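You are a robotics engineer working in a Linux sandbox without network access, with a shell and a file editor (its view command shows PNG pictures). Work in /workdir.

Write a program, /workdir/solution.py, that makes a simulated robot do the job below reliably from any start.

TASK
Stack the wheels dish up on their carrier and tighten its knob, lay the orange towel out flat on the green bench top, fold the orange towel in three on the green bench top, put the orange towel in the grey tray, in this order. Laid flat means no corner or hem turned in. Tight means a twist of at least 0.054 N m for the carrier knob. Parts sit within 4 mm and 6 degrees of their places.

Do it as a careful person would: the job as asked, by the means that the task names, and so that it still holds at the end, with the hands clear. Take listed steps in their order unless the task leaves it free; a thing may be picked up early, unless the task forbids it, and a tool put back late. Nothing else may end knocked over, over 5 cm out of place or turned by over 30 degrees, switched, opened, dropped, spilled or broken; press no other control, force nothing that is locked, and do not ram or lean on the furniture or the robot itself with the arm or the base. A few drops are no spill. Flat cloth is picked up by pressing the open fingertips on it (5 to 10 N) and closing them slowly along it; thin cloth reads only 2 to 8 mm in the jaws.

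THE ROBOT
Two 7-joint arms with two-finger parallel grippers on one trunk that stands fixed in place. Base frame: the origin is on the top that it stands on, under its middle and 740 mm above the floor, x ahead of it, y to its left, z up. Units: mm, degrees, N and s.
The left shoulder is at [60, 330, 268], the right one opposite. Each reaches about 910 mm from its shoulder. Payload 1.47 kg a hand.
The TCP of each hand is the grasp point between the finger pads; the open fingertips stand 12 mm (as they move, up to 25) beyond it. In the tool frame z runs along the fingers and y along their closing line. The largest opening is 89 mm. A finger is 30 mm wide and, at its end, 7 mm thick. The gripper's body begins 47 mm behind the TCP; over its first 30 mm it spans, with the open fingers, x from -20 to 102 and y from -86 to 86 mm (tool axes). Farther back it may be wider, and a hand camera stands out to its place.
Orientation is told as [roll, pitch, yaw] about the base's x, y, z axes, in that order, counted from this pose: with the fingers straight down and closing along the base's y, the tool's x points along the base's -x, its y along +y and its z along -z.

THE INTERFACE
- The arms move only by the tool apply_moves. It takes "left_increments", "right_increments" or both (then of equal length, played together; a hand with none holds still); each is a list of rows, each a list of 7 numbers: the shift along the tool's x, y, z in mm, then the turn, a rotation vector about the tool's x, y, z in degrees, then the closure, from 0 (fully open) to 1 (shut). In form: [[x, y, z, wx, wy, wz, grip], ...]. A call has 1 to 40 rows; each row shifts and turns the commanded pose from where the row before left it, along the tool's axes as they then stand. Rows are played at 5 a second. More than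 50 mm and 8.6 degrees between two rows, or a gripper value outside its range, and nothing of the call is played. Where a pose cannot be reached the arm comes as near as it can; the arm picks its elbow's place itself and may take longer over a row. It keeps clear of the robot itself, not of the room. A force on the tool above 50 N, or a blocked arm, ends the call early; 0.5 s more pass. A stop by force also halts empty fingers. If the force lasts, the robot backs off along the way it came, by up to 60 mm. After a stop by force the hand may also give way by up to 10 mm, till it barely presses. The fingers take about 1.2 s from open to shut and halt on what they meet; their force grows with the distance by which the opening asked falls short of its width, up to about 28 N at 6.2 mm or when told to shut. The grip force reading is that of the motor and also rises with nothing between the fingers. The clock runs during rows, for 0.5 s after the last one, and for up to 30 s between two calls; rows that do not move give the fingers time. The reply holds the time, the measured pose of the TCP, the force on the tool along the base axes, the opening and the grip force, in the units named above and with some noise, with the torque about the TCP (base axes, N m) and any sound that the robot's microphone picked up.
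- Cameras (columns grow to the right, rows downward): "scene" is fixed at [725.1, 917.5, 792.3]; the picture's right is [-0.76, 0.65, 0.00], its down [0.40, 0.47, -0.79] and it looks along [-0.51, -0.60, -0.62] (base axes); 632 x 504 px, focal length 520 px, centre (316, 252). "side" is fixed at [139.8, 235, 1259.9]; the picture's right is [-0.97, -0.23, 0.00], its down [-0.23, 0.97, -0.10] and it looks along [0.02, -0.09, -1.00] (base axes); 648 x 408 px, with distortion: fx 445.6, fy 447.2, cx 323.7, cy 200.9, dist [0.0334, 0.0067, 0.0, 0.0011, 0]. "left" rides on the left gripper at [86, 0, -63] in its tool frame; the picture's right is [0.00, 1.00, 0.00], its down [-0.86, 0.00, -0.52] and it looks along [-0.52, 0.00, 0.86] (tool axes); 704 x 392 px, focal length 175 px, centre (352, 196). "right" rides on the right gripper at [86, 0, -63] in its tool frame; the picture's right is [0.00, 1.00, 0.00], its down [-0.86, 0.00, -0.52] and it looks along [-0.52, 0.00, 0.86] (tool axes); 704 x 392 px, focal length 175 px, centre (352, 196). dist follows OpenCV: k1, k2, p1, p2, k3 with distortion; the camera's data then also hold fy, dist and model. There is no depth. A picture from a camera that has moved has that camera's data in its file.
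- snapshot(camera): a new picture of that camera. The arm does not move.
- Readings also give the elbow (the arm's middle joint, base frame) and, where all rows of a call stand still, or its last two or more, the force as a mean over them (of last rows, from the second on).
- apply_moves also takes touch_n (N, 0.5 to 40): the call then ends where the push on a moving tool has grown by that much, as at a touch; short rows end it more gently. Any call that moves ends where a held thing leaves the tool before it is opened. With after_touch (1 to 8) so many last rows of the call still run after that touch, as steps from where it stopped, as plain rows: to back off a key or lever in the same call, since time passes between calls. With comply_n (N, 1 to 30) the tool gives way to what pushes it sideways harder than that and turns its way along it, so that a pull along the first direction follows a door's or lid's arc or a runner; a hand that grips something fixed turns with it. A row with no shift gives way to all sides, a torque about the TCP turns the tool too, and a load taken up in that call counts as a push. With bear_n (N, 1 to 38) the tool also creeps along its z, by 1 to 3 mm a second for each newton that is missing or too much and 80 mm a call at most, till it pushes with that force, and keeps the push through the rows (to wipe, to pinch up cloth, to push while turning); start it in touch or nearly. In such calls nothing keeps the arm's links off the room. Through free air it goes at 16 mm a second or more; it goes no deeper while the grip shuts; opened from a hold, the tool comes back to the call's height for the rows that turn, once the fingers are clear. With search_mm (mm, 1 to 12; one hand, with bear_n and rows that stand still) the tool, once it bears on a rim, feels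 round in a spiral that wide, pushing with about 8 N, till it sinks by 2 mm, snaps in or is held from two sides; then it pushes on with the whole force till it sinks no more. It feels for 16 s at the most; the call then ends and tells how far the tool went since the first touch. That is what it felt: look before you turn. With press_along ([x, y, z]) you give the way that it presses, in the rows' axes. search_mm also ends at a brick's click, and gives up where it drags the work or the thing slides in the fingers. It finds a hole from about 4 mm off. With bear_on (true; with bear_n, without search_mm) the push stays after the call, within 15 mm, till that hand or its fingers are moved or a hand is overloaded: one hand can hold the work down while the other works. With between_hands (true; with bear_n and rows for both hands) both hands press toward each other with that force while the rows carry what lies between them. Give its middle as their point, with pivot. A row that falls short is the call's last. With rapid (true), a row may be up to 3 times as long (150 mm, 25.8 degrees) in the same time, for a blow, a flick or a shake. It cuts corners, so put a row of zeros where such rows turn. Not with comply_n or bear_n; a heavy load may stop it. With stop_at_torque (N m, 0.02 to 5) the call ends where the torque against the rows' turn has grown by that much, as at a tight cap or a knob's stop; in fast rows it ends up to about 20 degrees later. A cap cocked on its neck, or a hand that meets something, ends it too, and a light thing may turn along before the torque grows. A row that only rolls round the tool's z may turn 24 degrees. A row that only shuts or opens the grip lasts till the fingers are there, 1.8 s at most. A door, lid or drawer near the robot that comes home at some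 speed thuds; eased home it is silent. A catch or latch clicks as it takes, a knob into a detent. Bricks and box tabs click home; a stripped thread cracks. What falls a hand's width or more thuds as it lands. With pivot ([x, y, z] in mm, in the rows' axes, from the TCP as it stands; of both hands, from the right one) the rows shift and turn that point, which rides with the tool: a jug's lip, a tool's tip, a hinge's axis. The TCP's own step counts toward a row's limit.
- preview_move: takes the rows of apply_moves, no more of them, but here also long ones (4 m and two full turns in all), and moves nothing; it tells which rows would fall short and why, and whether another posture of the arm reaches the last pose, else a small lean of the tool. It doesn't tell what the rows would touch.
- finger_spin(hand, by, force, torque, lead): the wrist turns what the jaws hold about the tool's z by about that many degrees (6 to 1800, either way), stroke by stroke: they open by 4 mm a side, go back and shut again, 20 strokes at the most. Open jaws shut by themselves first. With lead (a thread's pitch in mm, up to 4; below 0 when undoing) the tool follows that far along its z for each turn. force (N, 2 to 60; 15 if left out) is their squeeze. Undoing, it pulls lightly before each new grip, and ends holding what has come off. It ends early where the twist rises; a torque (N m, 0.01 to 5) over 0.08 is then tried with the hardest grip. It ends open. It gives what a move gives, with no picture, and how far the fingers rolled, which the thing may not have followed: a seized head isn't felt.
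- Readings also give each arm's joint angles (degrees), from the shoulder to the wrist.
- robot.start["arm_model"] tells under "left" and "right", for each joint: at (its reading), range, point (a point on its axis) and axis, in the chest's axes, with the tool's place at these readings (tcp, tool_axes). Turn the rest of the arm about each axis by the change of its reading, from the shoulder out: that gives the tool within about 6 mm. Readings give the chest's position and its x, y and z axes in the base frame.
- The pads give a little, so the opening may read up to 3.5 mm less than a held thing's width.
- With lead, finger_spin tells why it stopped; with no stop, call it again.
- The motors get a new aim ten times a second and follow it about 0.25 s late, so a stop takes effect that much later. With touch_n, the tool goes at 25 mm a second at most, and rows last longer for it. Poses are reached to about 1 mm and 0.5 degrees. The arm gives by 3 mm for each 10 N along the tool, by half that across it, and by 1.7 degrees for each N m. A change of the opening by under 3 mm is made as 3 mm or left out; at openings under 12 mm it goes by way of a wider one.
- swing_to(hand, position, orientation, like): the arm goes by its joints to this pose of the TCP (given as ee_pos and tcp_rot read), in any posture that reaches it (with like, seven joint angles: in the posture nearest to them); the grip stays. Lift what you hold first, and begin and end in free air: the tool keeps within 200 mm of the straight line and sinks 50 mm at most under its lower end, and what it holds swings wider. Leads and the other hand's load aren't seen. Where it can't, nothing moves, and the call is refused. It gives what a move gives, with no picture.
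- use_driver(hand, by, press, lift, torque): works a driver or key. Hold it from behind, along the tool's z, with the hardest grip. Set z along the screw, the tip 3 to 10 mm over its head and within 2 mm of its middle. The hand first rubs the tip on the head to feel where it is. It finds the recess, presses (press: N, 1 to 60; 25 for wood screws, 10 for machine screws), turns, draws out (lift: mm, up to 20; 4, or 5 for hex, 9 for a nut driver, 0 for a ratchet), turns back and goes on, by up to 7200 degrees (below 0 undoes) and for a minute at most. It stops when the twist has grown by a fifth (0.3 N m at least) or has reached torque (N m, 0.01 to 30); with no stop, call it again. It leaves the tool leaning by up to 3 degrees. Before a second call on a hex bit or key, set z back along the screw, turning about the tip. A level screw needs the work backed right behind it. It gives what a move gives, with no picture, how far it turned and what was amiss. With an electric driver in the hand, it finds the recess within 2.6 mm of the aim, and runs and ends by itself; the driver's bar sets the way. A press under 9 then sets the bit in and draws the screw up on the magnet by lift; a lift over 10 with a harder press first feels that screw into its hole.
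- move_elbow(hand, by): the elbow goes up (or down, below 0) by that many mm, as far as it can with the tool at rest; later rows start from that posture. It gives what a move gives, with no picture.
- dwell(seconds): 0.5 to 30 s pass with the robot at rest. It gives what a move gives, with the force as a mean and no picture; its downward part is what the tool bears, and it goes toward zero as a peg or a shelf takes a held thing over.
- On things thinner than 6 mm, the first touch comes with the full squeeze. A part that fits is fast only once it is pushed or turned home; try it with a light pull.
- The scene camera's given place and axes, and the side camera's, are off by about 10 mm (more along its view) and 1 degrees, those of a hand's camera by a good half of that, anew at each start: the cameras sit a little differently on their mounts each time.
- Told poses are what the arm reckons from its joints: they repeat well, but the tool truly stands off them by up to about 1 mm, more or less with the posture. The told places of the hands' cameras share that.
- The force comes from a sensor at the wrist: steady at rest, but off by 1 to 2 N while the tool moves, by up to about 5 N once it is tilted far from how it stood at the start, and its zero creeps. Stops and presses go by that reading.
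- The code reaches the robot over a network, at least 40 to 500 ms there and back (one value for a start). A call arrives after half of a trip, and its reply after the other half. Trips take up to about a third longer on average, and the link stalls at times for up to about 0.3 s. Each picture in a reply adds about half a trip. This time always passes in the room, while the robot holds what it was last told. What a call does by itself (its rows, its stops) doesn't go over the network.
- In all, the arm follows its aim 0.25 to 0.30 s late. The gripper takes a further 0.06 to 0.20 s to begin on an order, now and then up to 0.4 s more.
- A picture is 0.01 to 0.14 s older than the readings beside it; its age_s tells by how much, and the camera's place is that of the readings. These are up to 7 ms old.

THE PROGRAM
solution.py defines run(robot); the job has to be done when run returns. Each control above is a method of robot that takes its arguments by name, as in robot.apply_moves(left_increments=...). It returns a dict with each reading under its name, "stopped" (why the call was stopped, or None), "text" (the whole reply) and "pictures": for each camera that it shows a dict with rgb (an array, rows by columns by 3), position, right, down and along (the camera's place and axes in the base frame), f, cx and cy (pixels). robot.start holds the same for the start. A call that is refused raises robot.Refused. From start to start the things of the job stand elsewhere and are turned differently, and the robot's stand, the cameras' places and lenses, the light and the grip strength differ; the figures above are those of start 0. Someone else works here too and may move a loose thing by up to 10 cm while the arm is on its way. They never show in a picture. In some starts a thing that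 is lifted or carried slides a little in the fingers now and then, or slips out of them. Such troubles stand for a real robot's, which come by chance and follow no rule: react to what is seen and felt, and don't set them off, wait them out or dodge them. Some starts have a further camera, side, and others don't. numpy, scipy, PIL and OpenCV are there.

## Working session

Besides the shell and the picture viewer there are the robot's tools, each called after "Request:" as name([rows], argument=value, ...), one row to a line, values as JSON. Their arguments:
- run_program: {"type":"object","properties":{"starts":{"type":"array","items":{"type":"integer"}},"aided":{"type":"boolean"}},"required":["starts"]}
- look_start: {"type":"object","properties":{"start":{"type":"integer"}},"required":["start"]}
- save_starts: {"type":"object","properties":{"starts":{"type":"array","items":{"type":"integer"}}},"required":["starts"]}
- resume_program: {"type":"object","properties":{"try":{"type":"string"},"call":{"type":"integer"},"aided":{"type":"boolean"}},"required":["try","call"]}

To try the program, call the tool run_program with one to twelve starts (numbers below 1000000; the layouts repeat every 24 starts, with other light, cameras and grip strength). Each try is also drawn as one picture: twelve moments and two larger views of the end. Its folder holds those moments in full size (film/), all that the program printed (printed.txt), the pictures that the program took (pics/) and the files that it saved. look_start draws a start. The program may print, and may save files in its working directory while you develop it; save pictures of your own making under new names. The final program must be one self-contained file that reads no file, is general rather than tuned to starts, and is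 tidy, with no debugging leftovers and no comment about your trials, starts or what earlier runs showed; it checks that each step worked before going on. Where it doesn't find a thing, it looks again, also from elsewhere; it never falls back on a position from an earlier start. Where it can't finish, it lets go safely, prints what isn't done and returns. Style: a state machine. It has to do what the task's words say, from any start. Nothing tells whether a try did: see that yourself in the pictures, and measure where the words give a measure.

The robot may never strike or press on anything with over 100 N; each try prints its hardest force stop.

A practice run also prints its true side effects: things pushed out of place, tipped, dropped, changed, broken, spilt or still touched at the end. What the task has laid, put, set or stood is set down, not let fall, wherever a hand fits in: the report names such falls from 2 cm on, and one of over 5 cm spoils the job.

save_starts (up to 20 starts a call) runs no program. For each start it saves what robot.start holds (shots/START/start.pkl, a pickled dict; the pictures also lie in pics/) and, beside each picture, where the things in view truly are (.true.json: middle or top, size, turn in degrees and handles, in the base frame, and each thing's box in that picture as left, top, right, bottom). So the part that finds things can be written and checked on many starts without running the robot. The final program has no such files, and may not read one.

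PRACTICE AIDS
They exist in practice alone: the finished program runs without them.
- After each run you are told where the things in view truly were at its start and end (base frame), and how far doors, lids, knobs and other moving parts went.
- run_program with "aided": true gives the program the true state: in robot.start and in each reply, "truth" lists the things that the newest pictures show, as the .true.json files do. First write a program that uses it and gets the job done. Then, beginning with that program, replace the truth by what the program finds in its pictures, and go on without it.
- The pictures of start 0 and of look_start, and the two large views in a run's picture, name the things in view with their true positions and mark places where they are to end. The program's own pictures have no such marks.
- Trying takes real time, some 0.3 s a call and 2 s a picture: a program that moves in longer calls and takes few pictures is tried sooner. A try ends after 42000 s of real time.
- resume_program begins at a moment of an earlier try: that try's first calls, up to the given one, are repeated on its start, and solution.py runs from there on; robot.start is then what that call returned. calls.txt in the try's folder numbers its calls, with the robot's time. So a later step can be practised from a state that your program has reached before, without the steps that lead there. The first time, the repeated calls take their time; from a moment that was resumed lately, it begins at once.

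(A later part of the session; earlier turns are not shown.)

```bash
cd /workdir; cat src/d_wheels.py; cat src/z_run.py
```

```text
# ------------------------------------------------------------------------- the wheels and knob

class State(Enum):
    SURVEY = auto()
    CHECK_CARRIER = auto()
    PICK_PART = auto()
    SET_ASIDE = auto()
    BRING_OVER_ROD = auto()
    THREAD_WHEEL = auto()
    START_KNOB = auto()
    TIGHTEN_KNOB = auto()
    CHECK_TOWEL = auto()
    LIFT_TOWEL = auto()
    LAY_TOWEL = auto()
    SMOOTH_TOWEL = auto()
    FOLD_TOWEL = auto()
    SCOOP_TOWEL = auto()
    STOW_TOWEL = auto()
    CHECK_TRAY = auto()
    FREE_HANDS = auto()
    DONE = auto()


# A kind of part: its size, where its middle lies in the jaws, and how wide they open round it.
Part = namedtuple("Part", "name radius height offset opening mask")
WHEEL = Part("wheel", WHEEL_RADIUS, WHEEL_HEIGHT, (-1.0, 0.0, 18.5), OPEN, View.hub_mask)
KNOB = Part("knob", KNOB_RADIUS, KNOB_HEIGHT, (0.0, 0.0, 20.0), 62.0, View.knob_mask)
Grasp = namedtuple("Grasp", "part hand tilt")

ROD_CLEARING_TILT = 22.0  # lets the rod pass the palm while the lower two wheels go down
ANY_TILT = (0.0, 11.0, -12.0, ROD_CLEARING_TILT, -25.0, 32.0)
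KNOB_TORQUE = 0.08
KNOB_GRIP_LEVEL = STACK_TOP + 32.0  # keeps the fingertips off the top wheel
THREAD_TURNS = 6.3


def grasp_offset(grasp):
    """Where the part's middle lies in the tool frame; a steep grasp keeps the fingertips off the bench."""
    part, slant = grasp.part, math.radians(abs(grasp.tilt))
    deepest = (part.height / 2 - 2.5 - 15.0 * math.sin(slant)) / math.cos(slant)
    return part.offset[:2] + (max(part.offset[2], tip_length(2 * part.radius) - deepest),)


def grasp_pose(grasp, place, bottom, heading):
    """The pose(s) that hold the part level over the place, with its underside at the given height."""
    middle = at_height(place, bottom + grasp.part.height / 2)
    return pose_holding(middle, grasp_offset(grasp), heading, compass(heading) * grasp.tilt)


def attempt_key(grasp, place):
    return (grasp, *np.round(place / 40.0))


class CarrierWork:
    """The states that stack the wheels and screw the knob down."""

    def __init__(self, cell):
        self.cell, self.arms = cell, cell.arms
        self.grasp = self.picked_at = None
        self.attempts = Counter()  # of each grasp at each place, since the last part went on
        self.knob_is_on = self.knob_is_tight = False

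    # Planning.

    def best_heading(self, grasp, place, bottoms):
        """(room, heading) for holding the part over the place at each of the heights."""
        headings = azimuth(grasp.hand, place) + HEADINGS
        present = self.arms.aim[grasp.hand][3]
        headings[np.abs(headings - present).argmin()] = np.clip(present, headings[0], headings[-1])
        poses = np.stack([grasp_pose(grasp, place, bottom, headings) for bottom in bottoms])
        blocks = self.cell.blocks(but=place)
        room = Body(grasp.hand, poses, grasp.part.opening).room(blocks).min(0)
        score = np.minimum(room, 24.0) - 0.02 * np.abs(headings - present)
        if self.cell.towel is not None:
            heap = Block(self.cell.towel, 140.0, 60.0)
            score += 0.1 * np.minimum(heap.distance(point_on(poses[0], CAMERA)) - 30.0, 0.0)
        return room[score.argmax()], headings[score.argmax()]

    def pick_heading(self, grasp, place):
        return self.best_heading(grasp, place, (0.0, 50.0))

    def rod_heading(self, grasp):
        seat = FOOT_HEIGHT + self.cell.stacked * WHEEL_HEIGHT
        return self.best_heading(grasp, self.cell.carrier, (seat, ROD_TOP + 20.0))

    def tilts_for_rod(self):
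        if self.cell.stacked == WHEEL_COUNT:
            return (0.0,)
        return (ROD_CLEARING_TILT,) if self.cell.stacked < 2 else ANY_TILT[:-1]

    def choose_spot(self):
        """A free spot where the held part can be set down, and taken up again for the rod."""
        cell, part = self.cell, self.grasp.part
        onward = max((Grasp(part, hand, tilt) for hand in HANDS for tilt in self.tilts_for_rod()),
                     key=lambda grasp: self.rod_heading(grasp)[0])
        spots = level_grid((130.0, -260.0), (471.0, 521.0), 20.0, 0.0).reshape(-1, 3)[:, :2]
        free = cell.clearance(spots)
        if cell.towel is not None:
            free = np.minimum(free, length(spots - cell.towel) - 140.0)
        reach = np.maximum(*[np.abs(length(spots - SHOULDER[grasp.hand][:2]) - 450.0) for grasp in (self.grasp, onward)])
        merit = np.minimum(free, 85.0) - 0.03 * length(spots - MID_BENCH) - 0.5 * np.maximum(reach - 190.0, 0.0)
        return max(spots[np.argsort(-merit)[:15]],
                   key=lambda spot: min(self.pick_heading(self.grasp, spot)[0], self.pick_heading(onward, spot)[0], 10.0))

    def choose_grasp(self):
        """(grasp, place, whether the part can go to the rod in that grasp)."""
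        part, places = (KNOB, [self.cell.knob]) if self.cell.stacked == WHEEL_COUNT else (WHEEL, self.cell.wheels)
        grasps = [Grasp(part, hand, tilt) for hand in HANDS for tilt in ANY_TILT]
        at_rod = {grasp: self.rod_heading(grasp)[0] for grasp in grasps if grasp.tilt in self.tilts_for_rod()}
        enough = min(max(at_rod.values()) - 1.0, 6.0)
        options = []
        for grasp in grasps:
            for place in places:
                room = self.pick_heading(grasp, place)[0]
                direct = at_rod.get(grasp, -math.inf) >= enough and room >= 4.0
                score = (100.0 * direct + min(room, at_rod[grasp] if direct else room, 20.0) - 0.1 * abs(grasp.tilt)
                         - 0.01 * length(place - self.cell.carrier) - 0.005 * length(place - self.arms.aim[grasp.hand][:2])
                         - 60.0 * max(self.attempts[attempt_key(grasp, place)] - 1, 0))
                options.append((score, grasp, place, direct))
        return max(options, key=lambda option: option[0])[1:]

    # Sensing.

    def holds_part(self):
        grasp = self.grasp
        return bool(grasp) and self.arms.holds(grasp.hand) and abs(self.arms.width(grasp.hand) - 2 * grasp.part.radius) < 5.0

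    def place_in_jaws(self, view):
        """The pixel in the middle of the held part's coloured face."""
        face = point_on(self.arms.pose(self.grasp.hand), np.add(grasp_offset(self.grasp), (0, 0, -10)))
        return patch_middle(self.grasp.part.mask(view), view.project(face))

    def underside(self):
        return point_on(self.arms.pose(self.grasp.hand), grasp_offset(self.grasp))[2] - self.grasp.part.height / 2

    def lower_to(self, bottom, step, force):
        hand = self.grasp.hand
        drop = self.underside() - bottom + self.arms.aim[hand][2] - self.arms.pose(hand)[2]
        return self.arms.move(hand, raised(self.arms.aim[hand], -drop), step=step, touch_n=force)

    def let_go(self, rise):
        hand, opening = self.grasp.hand, min(2 * self.grasp.part.radius + 22.0, OPEN)
        self.arms.move(hand, self.arms.aim[hand], raised(self.arms.aim[hand], rise), opening=opening, step=25.0)

    # States.

    def check_carrier(self):
        cell = self.cell
        view = cell.look_down_on([cell.carrier], 205.0, hands=[self.grasp.hand] if self.grasp else HANDS)
        if not cell.see_carrier(view):
            raise Setback("the carrier is not where it was")
        self.knob_is_on = any(ring_share(view, view.knob_mask(), cell.carrier, 10.0, STACK_TOP + KNOB_HEIGHT + rise) > 0.7
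                              for rise in (0.0, 8.0)) and cell.stacked == WHEEL_COUNT
        if self.knob_is_on:
            return State.CHECK_TOWEL if self.knob_is_tight else State.TIGHTEN_KNOB
        cell.stacked, self.knob_is_tight = count_stack(view, cell.carrier), False
        if cell.stacked < WHEEL_COUNT and not cell.wheels:
            raise Setback("no loose wheel is in view")
        if cell.stacked == WHEEL_COUNT and cell.knob is None:
            raise Setback("the knob is not in view")
        return State.PICK_PART

    def pick_part(self):
        cell, arms = self.cell, self.arms
        grasp, place, direct = self.choose_grasp()
        part, hand = grasp.part, grasp.hand
        heading = self.pick_heading(grasp, place)[1]
        self.attempts[attempt_key(grasp, place)] += 1
        cell.go({hand: grasp_pose(grasp, place, 42.0, heading)}, opening=part.opening)
        seen = (cell.see_wheel if part is WHEEL else cell.see_knob)(hand, place)
        if seen is None:
            raise Setback(f"the {part.name} is not where it was")
        if length(seen - place) > 9.0:
            return State.PICK_PART
        self.grasp, pose = grasp, grasp_pose(grasp, seen, 0.0, heading)
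        arms.settle(hand, raised(pose, 24.0))
        if arms.move(hand, raised(arms.aim[hand], -24.0), step=5.0, touch_n=4.0):
            arms.move(hand, raised(pose, 42.0))
            return State.PICK_PART
        arms.grip(hand, 0.0)
        if not self.holds_part():
            self.let_go(42.0)
            return State.PICK_PART
        self.picked_at = self.place_in_jaws(cell.look(hand))
        cell.wheels = [wheel for wheel in cell.wheels if length(wheel - seen) > 1.0]
        cell.knob = None if part is KNOB else cell.knob
        arms.move(hand, raised(pose, 50.0), step=20.0)
        return State.BRING_OVER_ROD if direct else State.SET_ASIDE

    def set_aside(self):
        """Set the part down, to take it up anew."""
        if not self.holds_part():
            raise Setback(f"the {self.grasp.part.name} slipped out")
        cell, grasp, spot = self.cell, self.grasp, self.choose_spot()
        cell.go({grasp.hand: grasp_pose(grasp, spot, 45.0, self.pick_heading(grasp, spot)[1])}, load=grasp.part.radius)
        self.lower_to(12.0, 5.0, 6.0)
        self.lower_to(-8.0, 2.0, 3.0)
        self.let_go(60.0)
        if grasp.part is WHEEL:
            cell.wheels.append(spot)
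        else:
            cell.knob = spot
        return State.CHECK_CARRIER

    def bring_over_rod(self):
        if not self.holds_part():
            raise Setback(f"the {self.grasp.part.name} slipped out")
        cell, grasp = self.cell, self.grasp
        expected, heading = cell.carrier, self.rod_heading(grasp)[1]
        cell.go({grasp.hand: grasp_pose(grasp, expected, ROD_TOP + 24.0, heading)}, load=grasp.part.radius)
        view = cell.look(grasp.hand)
        slid = length(self.place_in_jaws(view) - self.picked_at)
        print("DEV slid", slid, self.picked_at)
        if slid > 3.0 + 0.5 * len(self.attempts) ** 1.5 or not cell.see_carrier(view):
            return State.SET_ASIDE
        if length(cell.carrier - expected) > 9.0:
            return State.BRING_OVER_ROD
        self.arms.settle(grasp.hand, grasp_pose(grasp, cell.carrier, ROD_TOP + 5.0, heading))
        return State.THREAD_WHEEL if grasp.part is WHEEL else State.START_KNOB

    def thread_wheel(self):
        arms, hand = self.arms, self.grasp.hand
        seat = FOOT_HEIGHT + self.cell.stacked * WHEEL_HEIGHT
        over_rod = arms.aim[hand][2] + 19.0
        if self.lower_to(max(ROD_TOP - 24.0, seat + 6.0), 3.0, 4.0) and self.holds_part():
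            arms.move(hand, *[arms.aim[hand]] * 5, bear_n=8.0, search_mm=5.0)
        for force in (10.0, 14.0, 18.0, 22.0):
            if self.holds_part() and self.underside() > seat + 7.0:
                self.lower_to(seat + 4.0, 5.0, force)
        if self.holds_part() and self.underside() > seat + 1.0:
            self.lower_to(seat - 2.0, 1.5, 4.0)
        if not self.holds_part():
            self.let_go(over_rod - arms.aim[hand][2])
            raise Setback("the wheel slipped out")
        if self.underside() > seat + 12.0:
            arms.move(hand, raised(arms.aim[hand], over_rod - arms.aim[hand][2]), step=10.0)
            return State.SET_ASIDE
        self.let_go(over_rod - arms.aim[hand][2])
        self.attempts.clear()
        return State.CHECK_CARRIER

    def start_knob(self):
        """Set the knob on the rod and run it most of the way down, in long strokes of the wrist."""
        arms, hand = self.arms, self.grasp.hand
        last, first = self.stroke_range(hand, arms.aim[hand])
        self.roll_to(first, arms.aim[hand][2])
        touched = self.lower_to(ROD_TOP - 8.0, 1.5, 3.0)
        if not self.holds_part():
            raise Setback("the knob slipped out")
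        if not touched:
            arms.move(hand, raised(arms.aim[hand], 32.0))
            return State.SET_ASIDE
        to_turn = 360.0 * (THREAD_TURNS - 0.5)
        while True:
            stroke = min(first - last, to_turn)
            to_turn -= stroke
            stopped = self.roll_to(first - stroke, arms.aim[hand][2] - THREAD_PITCH * stroke / 360.0,
                                   stop_at_torque=2.0 * KNOB_TORQUE)
            arms.grip(hand, 2 * KNOB_RADIUS + 15.0)
            if stopped or min(stroke, to_turn) < 45.0:
                return State.TIGHTEN_KNOB
            self.roll_to(first, max(arms.aim[hand][2], KNOB_GRIP_LEVEL))
            arms.grip(hand, 0.0)
            if not self.holds_part():
                self.let_go(40.0)
                raise Setback("the knob came off the rod")

    def tighten_knob(self):
        cell, arms = self.cell, self.arms
        self.grasp = self.grasp if self.grasp and self.grasp.part is KNOB else max(
            (Grasp(KNOB, hand, 0.0) for hand in HANDS), key=lambda grasp: self.rod_heading(grasp)[0])
        hand = self.grasp.hand
        if length(arms.aim[hand][:2] - cell.carrier) > 4.0 or self.underside() > ROD_TOP + 10.0:
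            over = grasp_pose(self.grasp, cell.carrier, ROD_TOP + 30.0, self.rod_heading(self.grasp)[1])
            cell.go({hand: over}, opening=KNOB.opening)
            arms.settle(hand, over)
            self.lower_to(STACK_TOP + 3.0, 5.0, 4.0)
        self.roll_to(np.mean(self.stroke_range(hand, arms.aim[hand])), KNOB_GRIP_LEVEL)
        reply = cell.robot.finger_spin(hand=hand, by=900, force=15, torque=KNOB_TORQUE, lead=THREAD_PITCH)
        arms.take_over(reply, hand)
        self.knob_is_tight = "twist" in (reply["stopped"] or "")
        self.let_go(40.0)
        return State.CHECK_CARRIER

    def stroke_range(self, hand, pose):
        """The least and greatest heading to which the upright hand can roll freely at this pose."""
        turns = np.arange(-360.0, 361.0, 6.0)
        poses = np.tile(pose, (len(turns), 1))
        poses[:, 3] += turns
        room = Body(hand, poses, 2 * KNOB_RADIUS + 15.0).room(self.cell.blocks(but=self.cell.carrier))
        barred = turns[room < min(room[len(turns) // 2] - 10.0, 8.0)]
        return pose[3] + barred[barred < 0].max() + 6.0, pose[3] + barred[barred > 0].min() - 6.0

    def roll_to(self, heading, z, **options):
        pose = self.arms.aim[self.grasp.hand].copy()
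        pose[2:4] = z, heading
        return self.arms.move(self.grasp.hand, pose, turn=23.0, rapid=True, **options)


# ----------------------------------------------------------------------------- state machine

TIME_LIMIT = 2400.0  # s; then the robot gives up
MOST_VISITS = {State.FREE_HANDS: 12, State.SET_ASIDE: 14, State.LIFT_TOWEL: 26, State.SCOOP_TOWEL: 24, State.CHECK_TOWEL: 100}
TIME_LIMIT = 760.0  # DEV


class Job:
    def __init__(self, robot):
        self.robot, self.cell = robot, Cell(robot)
        self.carrier, self.towel = CarrierWork(self.cell), TowelWork(self.cell)
        self.handlers = {
            State.SURVEY: self.survey,
            State.CHECK_CARRIER: self.carrier.check_carrier,
            State.PICK_PART: self.carrier.pick_part,
            State.SET_ASIDE: self.carrier.set_aside,
            State.BRING_OVER_ROD: self.carrier.bring_over_rod,
            State.THREAD_WHEEL: self.carrier.thread_wheel,
            State.START_KNOB: self.carrier.start_knob,
            State.TIGHTEN_KNOB: self.carrier.tighten_knob,
            State.CHECK_TOWEL: self.towel.check_towel,
            State.LIFT_TOWEL: self.towel.lift_towel,
            State.LAY_TOWEL: self.towel.lay_towel,
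            State.SMOOTH_TOWEL: self.towel.smooth_towel,
            State.FOLD_TOWEL: self.towel.fold_towel,
            State.SCOOP_TOWEL: self.towel.scoop_towel,
            State.STOW_TOWEL: self.towel.stow_towel,
            State.CHECK_TRAY: self.towel.check_tray,
            State.FREE_HANDS: self.free_hands,
        }

    def survey(self):
        self.cell.survey()
        if self.cell.carrier is None:
            raise Setback("the carrier is not in view")
        return State.CHECK_TOWEL if self.carrier.knob_is_tight else State.CHECK_CARRIER

    def free_hands(self):
        self.cell.free_hands()
        return State.SURVEY

    def step(self, state):
        """Run one state and return the next."""
        try:
            return self.handlers[state]()
        except (Setback, self.robot.Refused) as trouble:
            print(f"{state.name}: {trouble}")
        if state is State.BRING_OVER_ROD and self.carrier.holds_part():
            return State.SET_ASIDE
        if state in (State.LIFT_TOWEL, State.LAY_TOWEL) and self.towel.hangs_by_one_hand():
            return State.LAY_TOWEL
        return State.FREE_HANDS

    def undone(self):
        steps = {"stack the wheels": self.cell.stacked == WHEEL_COUNT, "tighten the knob": self.carrier.knob_is_tight,
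                 "lay the towel out flat": self.towel.was_flat, "fold the towel in three": self.towel.is_pleated,
                 "put the towel in the tray": self.towel.is_stowed}
        return [step for step, done in steps.items() if not done]

    def run(self):
        state, visits = State.SURVEY, Counter()
        while (state is not State.DONE and visits[state] < MOST_VISITS.get(state, 40)
               and (self.cell.arms.reading["clock"] < TIME_LIMIT or any(map(self.cell.arms.holds, HANDS)))):
            visits[state] += 1
            print("DEV", state.name, self.robot.n, self.cell.arms.reading["clock"], self.cell.stacked, self.cell.carrier)
            if state is State.CHECK_TOWEL and visits[state] == 1: print("DEV mounts", {h: m.round(3).tolist() for h, m in self.cell.hand_eye.mount.items()})
            state = self.step(state)
        try:
            self.cell.free_hands()
            self.cell.go({})
        except (Setback, self.robot.Refused) as trouble:
            print(f"The arms are not parked: {trouble}")
        print("Not done: " + ", ".join(self.undone()) if self.undone() else "The job is done.")


def run(robot):
    Job(robot).run()
```

```bash
cd /workdir; cat src/e_cloth.py
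```

```text
# ---------------------------------------------------------------------------- handling cloth

TIP = (0.0, 0.0, tip_length(0.0))
PINCH_OPENING, PINCH_FORCE = 34.0, 6.5
SCOOP_TRIAL = (25.0, 65.0)  # how far a scooped end is drawn back and up, to see that it all comes along

# Where a hand pinches the cloth, and the bearing of the hem there, from the right hand to the left.
Hold = namedtuple("Hold", "point hem")

# A station is [x, y, z, bearing, span]: the middle between the fingertips that hold a hem, the
# bearing from the right hand to the left, and their distance, which is 0 for a single hand.


def pinch_options(hand, hold, floor, blocks, onward):
    """The best poses, with their scores, in which the fingers stand on the cloth and close across its hem.

    The hand is to have room there, above there, and after each of the `onward` shifts.
    """
    side, twist, tilt = (grid.ravel() for grid in np.meshgrid(
        (0.0, 180.0), np.arange(-60.0, 61.0, 15.0), np.arange(-30.0, 31.0, 7.5)))
    ahead = azimuth(hand, hold.point)
    heading = ahead + wrap(hold.hem + 90.0 - 90.0 * SIDE[hand] + side + twist - ahead)
    edge = TIP + np.outer(np.sign(tilt), (9.0, 0.0, 0.0))
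    poses = pose_holding(at_height(hold.point, floor), edge, heading, compass(heading) * tilt[:, None])
    rooms = Body(hand, np.stack([poses, raised(poses, 60.0), *(shifted(poses, by) for by in onward)]), PINCH_OPENING).room(blocks)
    scores = (np.minimum(rooms[:2].min(0) - 15.0, 0.0) + 10.0 * np.minimum(rooms[:2].min(0) - 3.0, 0.0)
              + 0.5 * np.minimum(rooms.min(0), 0.0) - 0.2 * np.abs(twist) - 0.4 * np.abs(tilt) - side / 45.0)
    best = np.argsort(-scores)[:30]
    return poses[best], scores[best]


def pinch_doubt(cell, point):
    """What speaks against a pinch here: the bench's edge, a rigid thing between the jaws, earlier misses."""
    straddled = PINCH_OPENING / 2 + 8.0 - min((block.gap(point) for block in cell.blocks()), default=math.inf)
    misses = sum(length(point - miss) < 12.0 for miss in cell.missed_pinches)
    return 2.0 * max(18.0 - cell.bench.margin(point), 0.0) + 300.0 * (straddled > 0.0) + 15.0 * misses ** 2


def plan_clasp(cell, holds, onward=()):
    """The best clasp for these holds; its score is 0 at best."""
    options = {hand: pinch_options(hand, hold, cell.floor(hold.point), cell.blocks(), onward) for hand, hold in holds.items()}
    doubt = sum(pinch_doubt(cell, hold.point) for hold in holds.values())
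    if len(holds) == 1:
        (hand, (poses, scores)), = options.items()
        return Clasp(cell, holds, {hand: poses[0]}, scores[0] - doubt)
    (left, left_scores), (right, right_scores) = options["left"], options["right"]
    gaps = Body("left", left[:, None], PINCH_OPENING).gap_to(Body("right", right[None], PINCH_OPENING))
    scores = left_scores[:, None] + right_scores + 2.0 * np.minimum(gaps + 8.0, 0.0)
    row, column = np.unravel_index(scores.argmax(), scores.shape)
    return Clasp(cell, holds, {"left": left[row], "right": right[column]}, scores.max() - doubt)


def cheapest_chain(costs, options, start):
    """The index of one option for each step, so that their costs and the changes between them are least."""
    changes = 0.004 * length(options[:, None] - options) ** 2
    total, came_from = costs[0] + 0.004 * length(options - start) ** 2, []
    for cost in costs[1:]:
        sums = total[:, None] + changes
        came_from.append(sums.argmin(0))
        total = sums.min(0) + cost
    chain = [total.argmin()]
    for links in reversed(came_from):
        chain.append(links[chain[-1]])
    return chain[::-1]


def closely_spaced(stations, step=45.0):
    """The stations after the first, with more between those that lie far apart."""
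    stations = np.asarray(stations, float)
    counts = np.ceil(np.abs(np.diff(stations, axis=0) * [1, 1, 1, 3, 0.5]).max(1) / step + 1e-6).astype(int)
    return np.concatenate([resampled(stations[index:index + 2], count + 1)[1:] for index, count in enumerate(counts)])


class Clasp:
    """One hand or both holding a hem."""

    WRISTS = np.array([(twist, x, y) for twist in range(-75, 76, 25) for x in range(-48, 49, 12)
                       for y in range(-48, 49, 12) if math.hypot(x, y) < 55], float)
    UNTWISTED = WRISTS[WRISTS[:, 0] == 0.0]

    def __init__(self, cell, holds, poses, score=0.0):
        self.cell, self.arms, self.holds, self.poses, self.score = cell, cell.arms, holds, dict(poses), score
        self.wrists = self.WRISTS  # the twists and leans to choose from while carrying
        tips = np.array([point_on(poses[hand], TIP) for hand in HANDS if hand in poses])
        line = tips[0, :2] - tips[-1, :2]
        hem = bearing(line) if len(holds) == 2 else next(iter(holds.values())).hem
        self.station = np.array([*tips.mean(0), hem, length(line)])
        self.to_hem = {hand: poses[hand][3] - hem - wrap(hold.hem - hem) for hand, hold in holds.items()}

    def plan(self, stations):
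        """(score, path of each hand) through the stations, with the wrists turned aside no more than needed."""
        stations = closely_spaced([self.station, *stations])
        steps, twists, leans = np.arange(len(stations)), self.wrists[:, 0], self.wrists[:, 1:]
        unease = 0.05 * np.abs(twists) + (0.06 + 0.3 * (stations[:, 2:3] < 40.0)) * length(leans)
        poses, bodies, rooms, paths, scores = {}, {}, {}, {}, {}
        for hand in self.holds:
            tips = stations[:, :3] + np.pad(SIDE[hand] * stations[:, 4:] / 2 * compass(stations[:, 3]), ((0, 0), (0, 1)))
            poses[hand] = pose_holding(tips[:, None], TIP, stations[:, 3:4] + self.to_hem[hand] + twists, leans)
            bodies[hand] = Body(hand, poses[hand], PINCH_OPENING)
            rooms[hand] = bodies[hand].room(self.cell.blocks())
        for hand in (2 * list(self.holds))[:2 * len(self.holds) - 1]:
            room, start = rooms[hand], self.poses[hand][3:] - (self.station[3] + self.to_hem[hand], 0.0, 0.0)
            if OTHER[hand] in paths:
                other = Body(OTHER[hand], paths[OTHER[hand]][:, None], PINCH_OPENING)
                room = np.minimum(room, bodies[hand].gap_to(other) + 10.0)
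            chain = cheapest_chain(unease + np.maximum(12.0 - room, 0.0), self.wrists, start)
            paths[hand] = poses[hand][steps, chain]
            scores[hand] = min(room[steps, chain].min() - 8.0, 0.0) - unease[steps, chain].mean()
        return sum(scores.values()), paths

    def carry(self, stations, step=28.0):
        score, paths = self.plan(stations)
        print("DEV carry", round(score, 1), np.round(stations[-1]))
        if score < -70.0:
            raise Setback("there is no clear way for the towel")
        stopped = self.arms.follow(paths, step=step)
        if stopped or any(length(self.arms.pose(hand) - path[-1]) > 22.0 for hand, path in paths.items()):
            raise Setback(stopped or "an arm fell short with the towel")
        self.station, self.poses = np.array(stations[-1], float), {hand: path[-1] for hand, path in paths.items()}

    def shift(self, *shifts, **how):
        """Move the hands alike, by each of the shifts from where they are."""
        return self.arms.follow({hand: [shifted(self.arms.aim[hand], by) for by in shifts] for hand in self.holds}, **how)

    def is_holding(self):
        return all(self.arms.holds(hand) for hand in self.holds)

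    def press(self, outline, opening, force):
        """Set the fingertips on the cloth; tell whether it still lay there."""
        cell, arms = self.cell, self.arms
        cell.go({hand: raised(pose, 60.0) for hand, pose in self.poses.items()}, opening=opening)
        hand = next(iter(self.holds))
        if not outline.is_still_in(cell.look(hand), self.holds[hand].point):
            return False
        arms.aim.update({hand: arms.pose(hand) for hand in self.holds})
        stopped = arms.follow({hand: [raised(pose, 24.0), pose] for hand, pose in self.poses.items()}, step=(18.0, 4.0))
        if stopped:
            raise Setback(stopped)
        self.bear_down(force)
        print("DEV pinch", [pose.round() for pose in self.poses.values()])
        return True

    def bear_down(self, force):
        arms = self.arms
        for _ in range(5):
            lack = {hand: force - arms.force(hand)[2] for hand in self.holds}
            if max(map(abs, lack.values())) < 2.0:
                break
            arms.follow({hand: [raised(arms.aim[hand], -0.3 * lack[hand])] for hand in self.holds})

    def take(self, outline):
        """Press the open fingertips on the cloth and close them; tell whether every hand has it."""
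        misses = self.cell.missed_pinches
        self.cell.missed_pinches = misses + [hold.point for hold in self.holds.values()]
        if not self.press(outline, PINCH_OPENING, PINCH_FORCE):
            return False
        self.shift(*[(0.0, 0.0)] * 5, opening=[*np.linspace(PINCH_OPENING, 14.0, 4)[1:], 0.0, 0.0])
        print("DEV widths", [self.arms.width(hand) for hand in self.holds])
        self.cell.missed_pinches = misses + [hold.point for hand, hold in self.holds.items() if not self.arms.holds(hand)]
        if not self.is_holding():
            self.let_go()
        return self.is_holding()

    def slide_range(self, way, most):
        """How far, up to `most`, the hands have room to slide this way."""
        runs = np.arange(0.0, most + 1.0, 5.0)
        shifts = np.pad(np.outer(runs, compass(way)), ((0, 0), (0, 4)))
        room = np.min([Body(hand, pose + shifts, 16.0).room(self.cell.blocks()) for hand, pose in self.poses.items()], axis=0)
        return runs[np.logical_and.accumulate(room >= min(room[0], 3.0))].max()

    def slide(self, by):
        """Slide the fingertips along the bench, parting a little, and lift them off."""
        apart = 4.0 * compass(self.station[3])
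        self.arms.follow({hand: [shifted(self.arms.aim[hand], by + SIDE[hand] * apart)] for hand in self.holds}, step=6.0)
        self.shift((0.0, 0.0), (0.0, 0.0, 70.0), step=20.0)

    def stretch(self):
        """Part the hands until the hem between them is just taut."""
        arms, outward = self.arms, compass(self.station[3]) / 2
        arms.follow({hand: [shifted(arms.aim[hand], SIDE[hand] * outward * (TOWEL_LENGTH - self.station[4]))] for hand in HANDS},
                    step=3.0, touch_n=2.0)
        self.poses = dict(arms.aim)
        self.station[4] = length(point_on(self.poses["left"], TIP) - point_on(self.poses["right"], TIP)) - 4.0

    def let_go(self):
        self.shift((0.0, 0.0), (0.0, 0.0), (0.0, 0.0, 70.0), opening=PINCH_OPENING, step=25.0)

    def remaining(self):
        """The clasp of those hands that still hold the cloth, as they stand now."""
        arms = self.arms
        poses = {hand: arms.aim[hand] for hand in self.holds if arms.holds(hand)}
        return Clasp(self.cell, {hand: Hold(pose[:2], pose[3] - self.to_hem[hand]) for hand, pose in poses.items()}, poses)


class Scoop(Clasp):
    """One hand taking all layers at the end of a folded strip: the inner finger pins them down, and the
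    outer one sweeps in along the bench from beyond their edge."""

    WRISTS = Clasp.UNTWISTED
    ALL_LAYERS = (5.2, 8.7)  # in the jaws; with more, a loop props them and the lower layers fall out

    def __init__(self, cell, hand, edge, end, side, twist, opening):
        """`end` is the bearing from the strip to its `edge`; `side` tells which finger is the inner one."""
        self.hand, self.edge, self.side, self.opening, outward = hand, edge, side, opening, compass(end + twist)
        beyond = edge + (4.0 + 15.0 * abs(compass(twist)[1])) * compass(end)
        pin = at_height(beyond - opening * outward, cell.floor(edge) + 3.0)
        self.gathered = (edge - pin[:2]) @ compass(end)
        heading = azimuth(hand, pin) + wrap(end + twist - 90.0 * side - azimuth(hand, pin))
        pose = pose_holding(pin, self.inner_tip(opening), heading, self.dip(opening) * outward)
        room = Body(hand, np.stack([pose, raised(pose, 60.0)]), opening).room(cell.blocks()).min()
        score = min(room - 15.0, 0.0) + 10.0 * min(room - 3.0, cell.bench.margin(beyond) - 18.0, 0.0)
        super().__init__(cell, {hand: Hold(pose[:2], end)}, {hand: pose}, score)
        self.station[:3] = pin

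    def inner_tip(self, opening):
        return 0.0, self.side * opening / 2, tip_length(opening)

    @staticmethod
    def dip(opening):
        """The lean that keeps the outer fingertip on the bench while the inner one stands on the layers."""
        return min(math.degrees(4.0 / (opening + 7.0)), 8.0)

    def sweep(self, openings, lean=(0.0, 0.0)):
        """Move the jaws through these openings with the inner fingertip at rest."""
        aim = self.arms.aim[self.hand]
        pin, outward = point_on(aim, self.inner_tip(max(self.arms.opening[self.hand], 7.0))), compass(aim[3] + 90.0 * self.side)
        poses = [pose_holding(pin, self.inner_tip(width), aim[3], lean + self.dip(width) * outward) for width in np.maximum(openings, 7.0)]
        self.arms.move(self.hand, *poses, opening=openings)

    def is_holding(self):
        return self.arms.holds(self.hand) and self.ALL_LAYERS[0] < self.arms.width(self.hand) < self.ALL_LAYERS[1]

    def take(self, outline):
        """Scoop the end up and lift it a little; put it back unless all its layers come along."""
        if not self.press(outline, self.opening, 7.0):
            return False
        self.sweep([*np.arange(self.opening - 4.0, 13.0, -4.0), 0.0, 0.0])
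        shut = self.poses[self.hand] = self.arms.aim[self.hand]
        print("DEV scoop", self.arms.width(self.hand))
        if self.is_holding():
            self.shift((*(-SCOOP_TRIAL[0] * compass(self.station[3])), SCOOP_TRIAL[1]), step=16.0)
            print("DEV scoop", self.arms.width(self.hand))
        if self.is_holding() and not self.left_a_layer():
            return True
        self.arms.move(self.hand, raised(shut, 2.0), step=16.0)
        self.let_go(self.opening + 8.0)
        return False

    def left_a_layer(self):
        """Whether cloth still lies on the bench where the lifted end was."""
        view = self.cell.look(self.hand)
        places = self.edge + turned(level_grid((-14.0, -40.0), (-5.0, 41.0), 4.0, 0.0).reshape(-1, 3)[:, :2], self.station[3])
        points = np.column_stack([places, np.full(len(places), self.cell.floor(self.edge))])
        print("DEV left", view.sample(view.towel_mask(), points, 0.0).mean().round(2), self.cell.robot.n)
        return view.sample(view.towel_mask(), points, 0.0).mean() > 0.8

    def let_go(self, opening=54.0, lean=(0.0, 0.0)):
        """Sweep the gathered end out flat again and lift the fingers off."""
        self.sweep([*np.arange(16.0, opening, 8.0), opening], lean)
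        self.shift((0.0, 0.0, 70.0), step=25.0)


def lay_stations(centre, way, hem, span, hang, gathered=27.0, drag=24.0):
    """Stations that lay a hanging cloth down round the centre, the hands going the given way.

    So much of its length is `gathered` in the jaws, and by `drag` it is drawn along once it lies.
    """
    profile = np.array([(0.0, 1.08, drag + 36.0), (0.0, 1.01, drag + 30.0), (0.21, 0.9, drag), (0.36, 0.8, drag), (0.6, 0.6, drag),
                        (0.78, 0.42, drag), (0.93, 0.18, drag), (1.0, 0.06, 24.0), (1.0, 0.012, 0.0)])
    laid, hanging, still_to_drag = profile.T
    places = centre + np.outer(laid * (hang - gathered) - still_to_drag - hang / 2, compass(way))
    return np.column_stack([places, hanging * (hang - gathered), np.broadcast_to((hem, span), places.shape)])


def approach(clasp, start, goal, hang):
    """Stations that bring a hanging cloth from one station to above another, clear of tray and carrier."""
    stations = resampled([start, goal], 9)
    if len(clasp.holds) == 1:
        stations[1:-1, :2] = [within_reach(*clasp.holds, station, 290.0, math.inf) for station in stations[1:-1]]
    near = min(Block(station[:2], 0.0, 0.0, (station[4] / 2 + 45.0, 45.0), station[3]).gap(clasp.cell.carrier) for station in stations)
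    stations[1:-1, 2] = hang + (STACK_TOP if near < WHEEL_RADIUS else TRAY_HEIGHT)
    return [np.array([*start[:2], stations[1, 2] / 2 + start[2] / 2, *start[3:]]), *stations[1:-1:2]]


def choose_site(cell, hang, span):
    """The best free place to lay the towel: clear of things, and with its corners in easy reach."""
    pitch = 5.0
    grid = level_grid((-50.0, -560.0), (600.0, 620.0), pitch, 0.0)[..., :2]
    clearance, around = cell.clearance(grid).astype(np.float32), level_grid((-210, -210), (211, 211), pitch, 0.0)
    best = (-math.inf, None)
    for angle in np.arange(-75.0, 76.0, 5.0):
        shape = Block((0.0, 0.0), 0.0, 0.0, (hang / 2, span / 2), angle).gap(around) < pitch / 2
        free = cv2.erode(clearance, shape.astype(np.uint8), borderValue=-100.0)
        score = 0.6 * np.minimum(free, 50.0) + 2.5 * np.minimum(free, 18.0) - 0.1 * abs(angle) - 0.01 * length(grid - cell.towel)
        for hand, corner in zip(2 * HANDS, oblong_corners(Oblong(0.0, angle, hang, span), 15.0)):
            own, other, trunk, carrier = (length(grid + corner - place[:2]) for place in (
                SHOULDER[hand], SHOULDER[OTHER[hand]], np.zeros(2), cell.carrier))
            strains = (260.0 - own, own - 620.0, 240.0 - other, 170.0 - trunk, 150.0 - carrier)
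            score -= 0.003 * sum(np.maximum(strain, 0.0) ** 2 for strain in strains)
        if score.max() > best[0]:
            best = (score.max(), Oblong(grid.reshape(-1, 2)[score.argmax()], angle, hang, span))
    return best[1]
```

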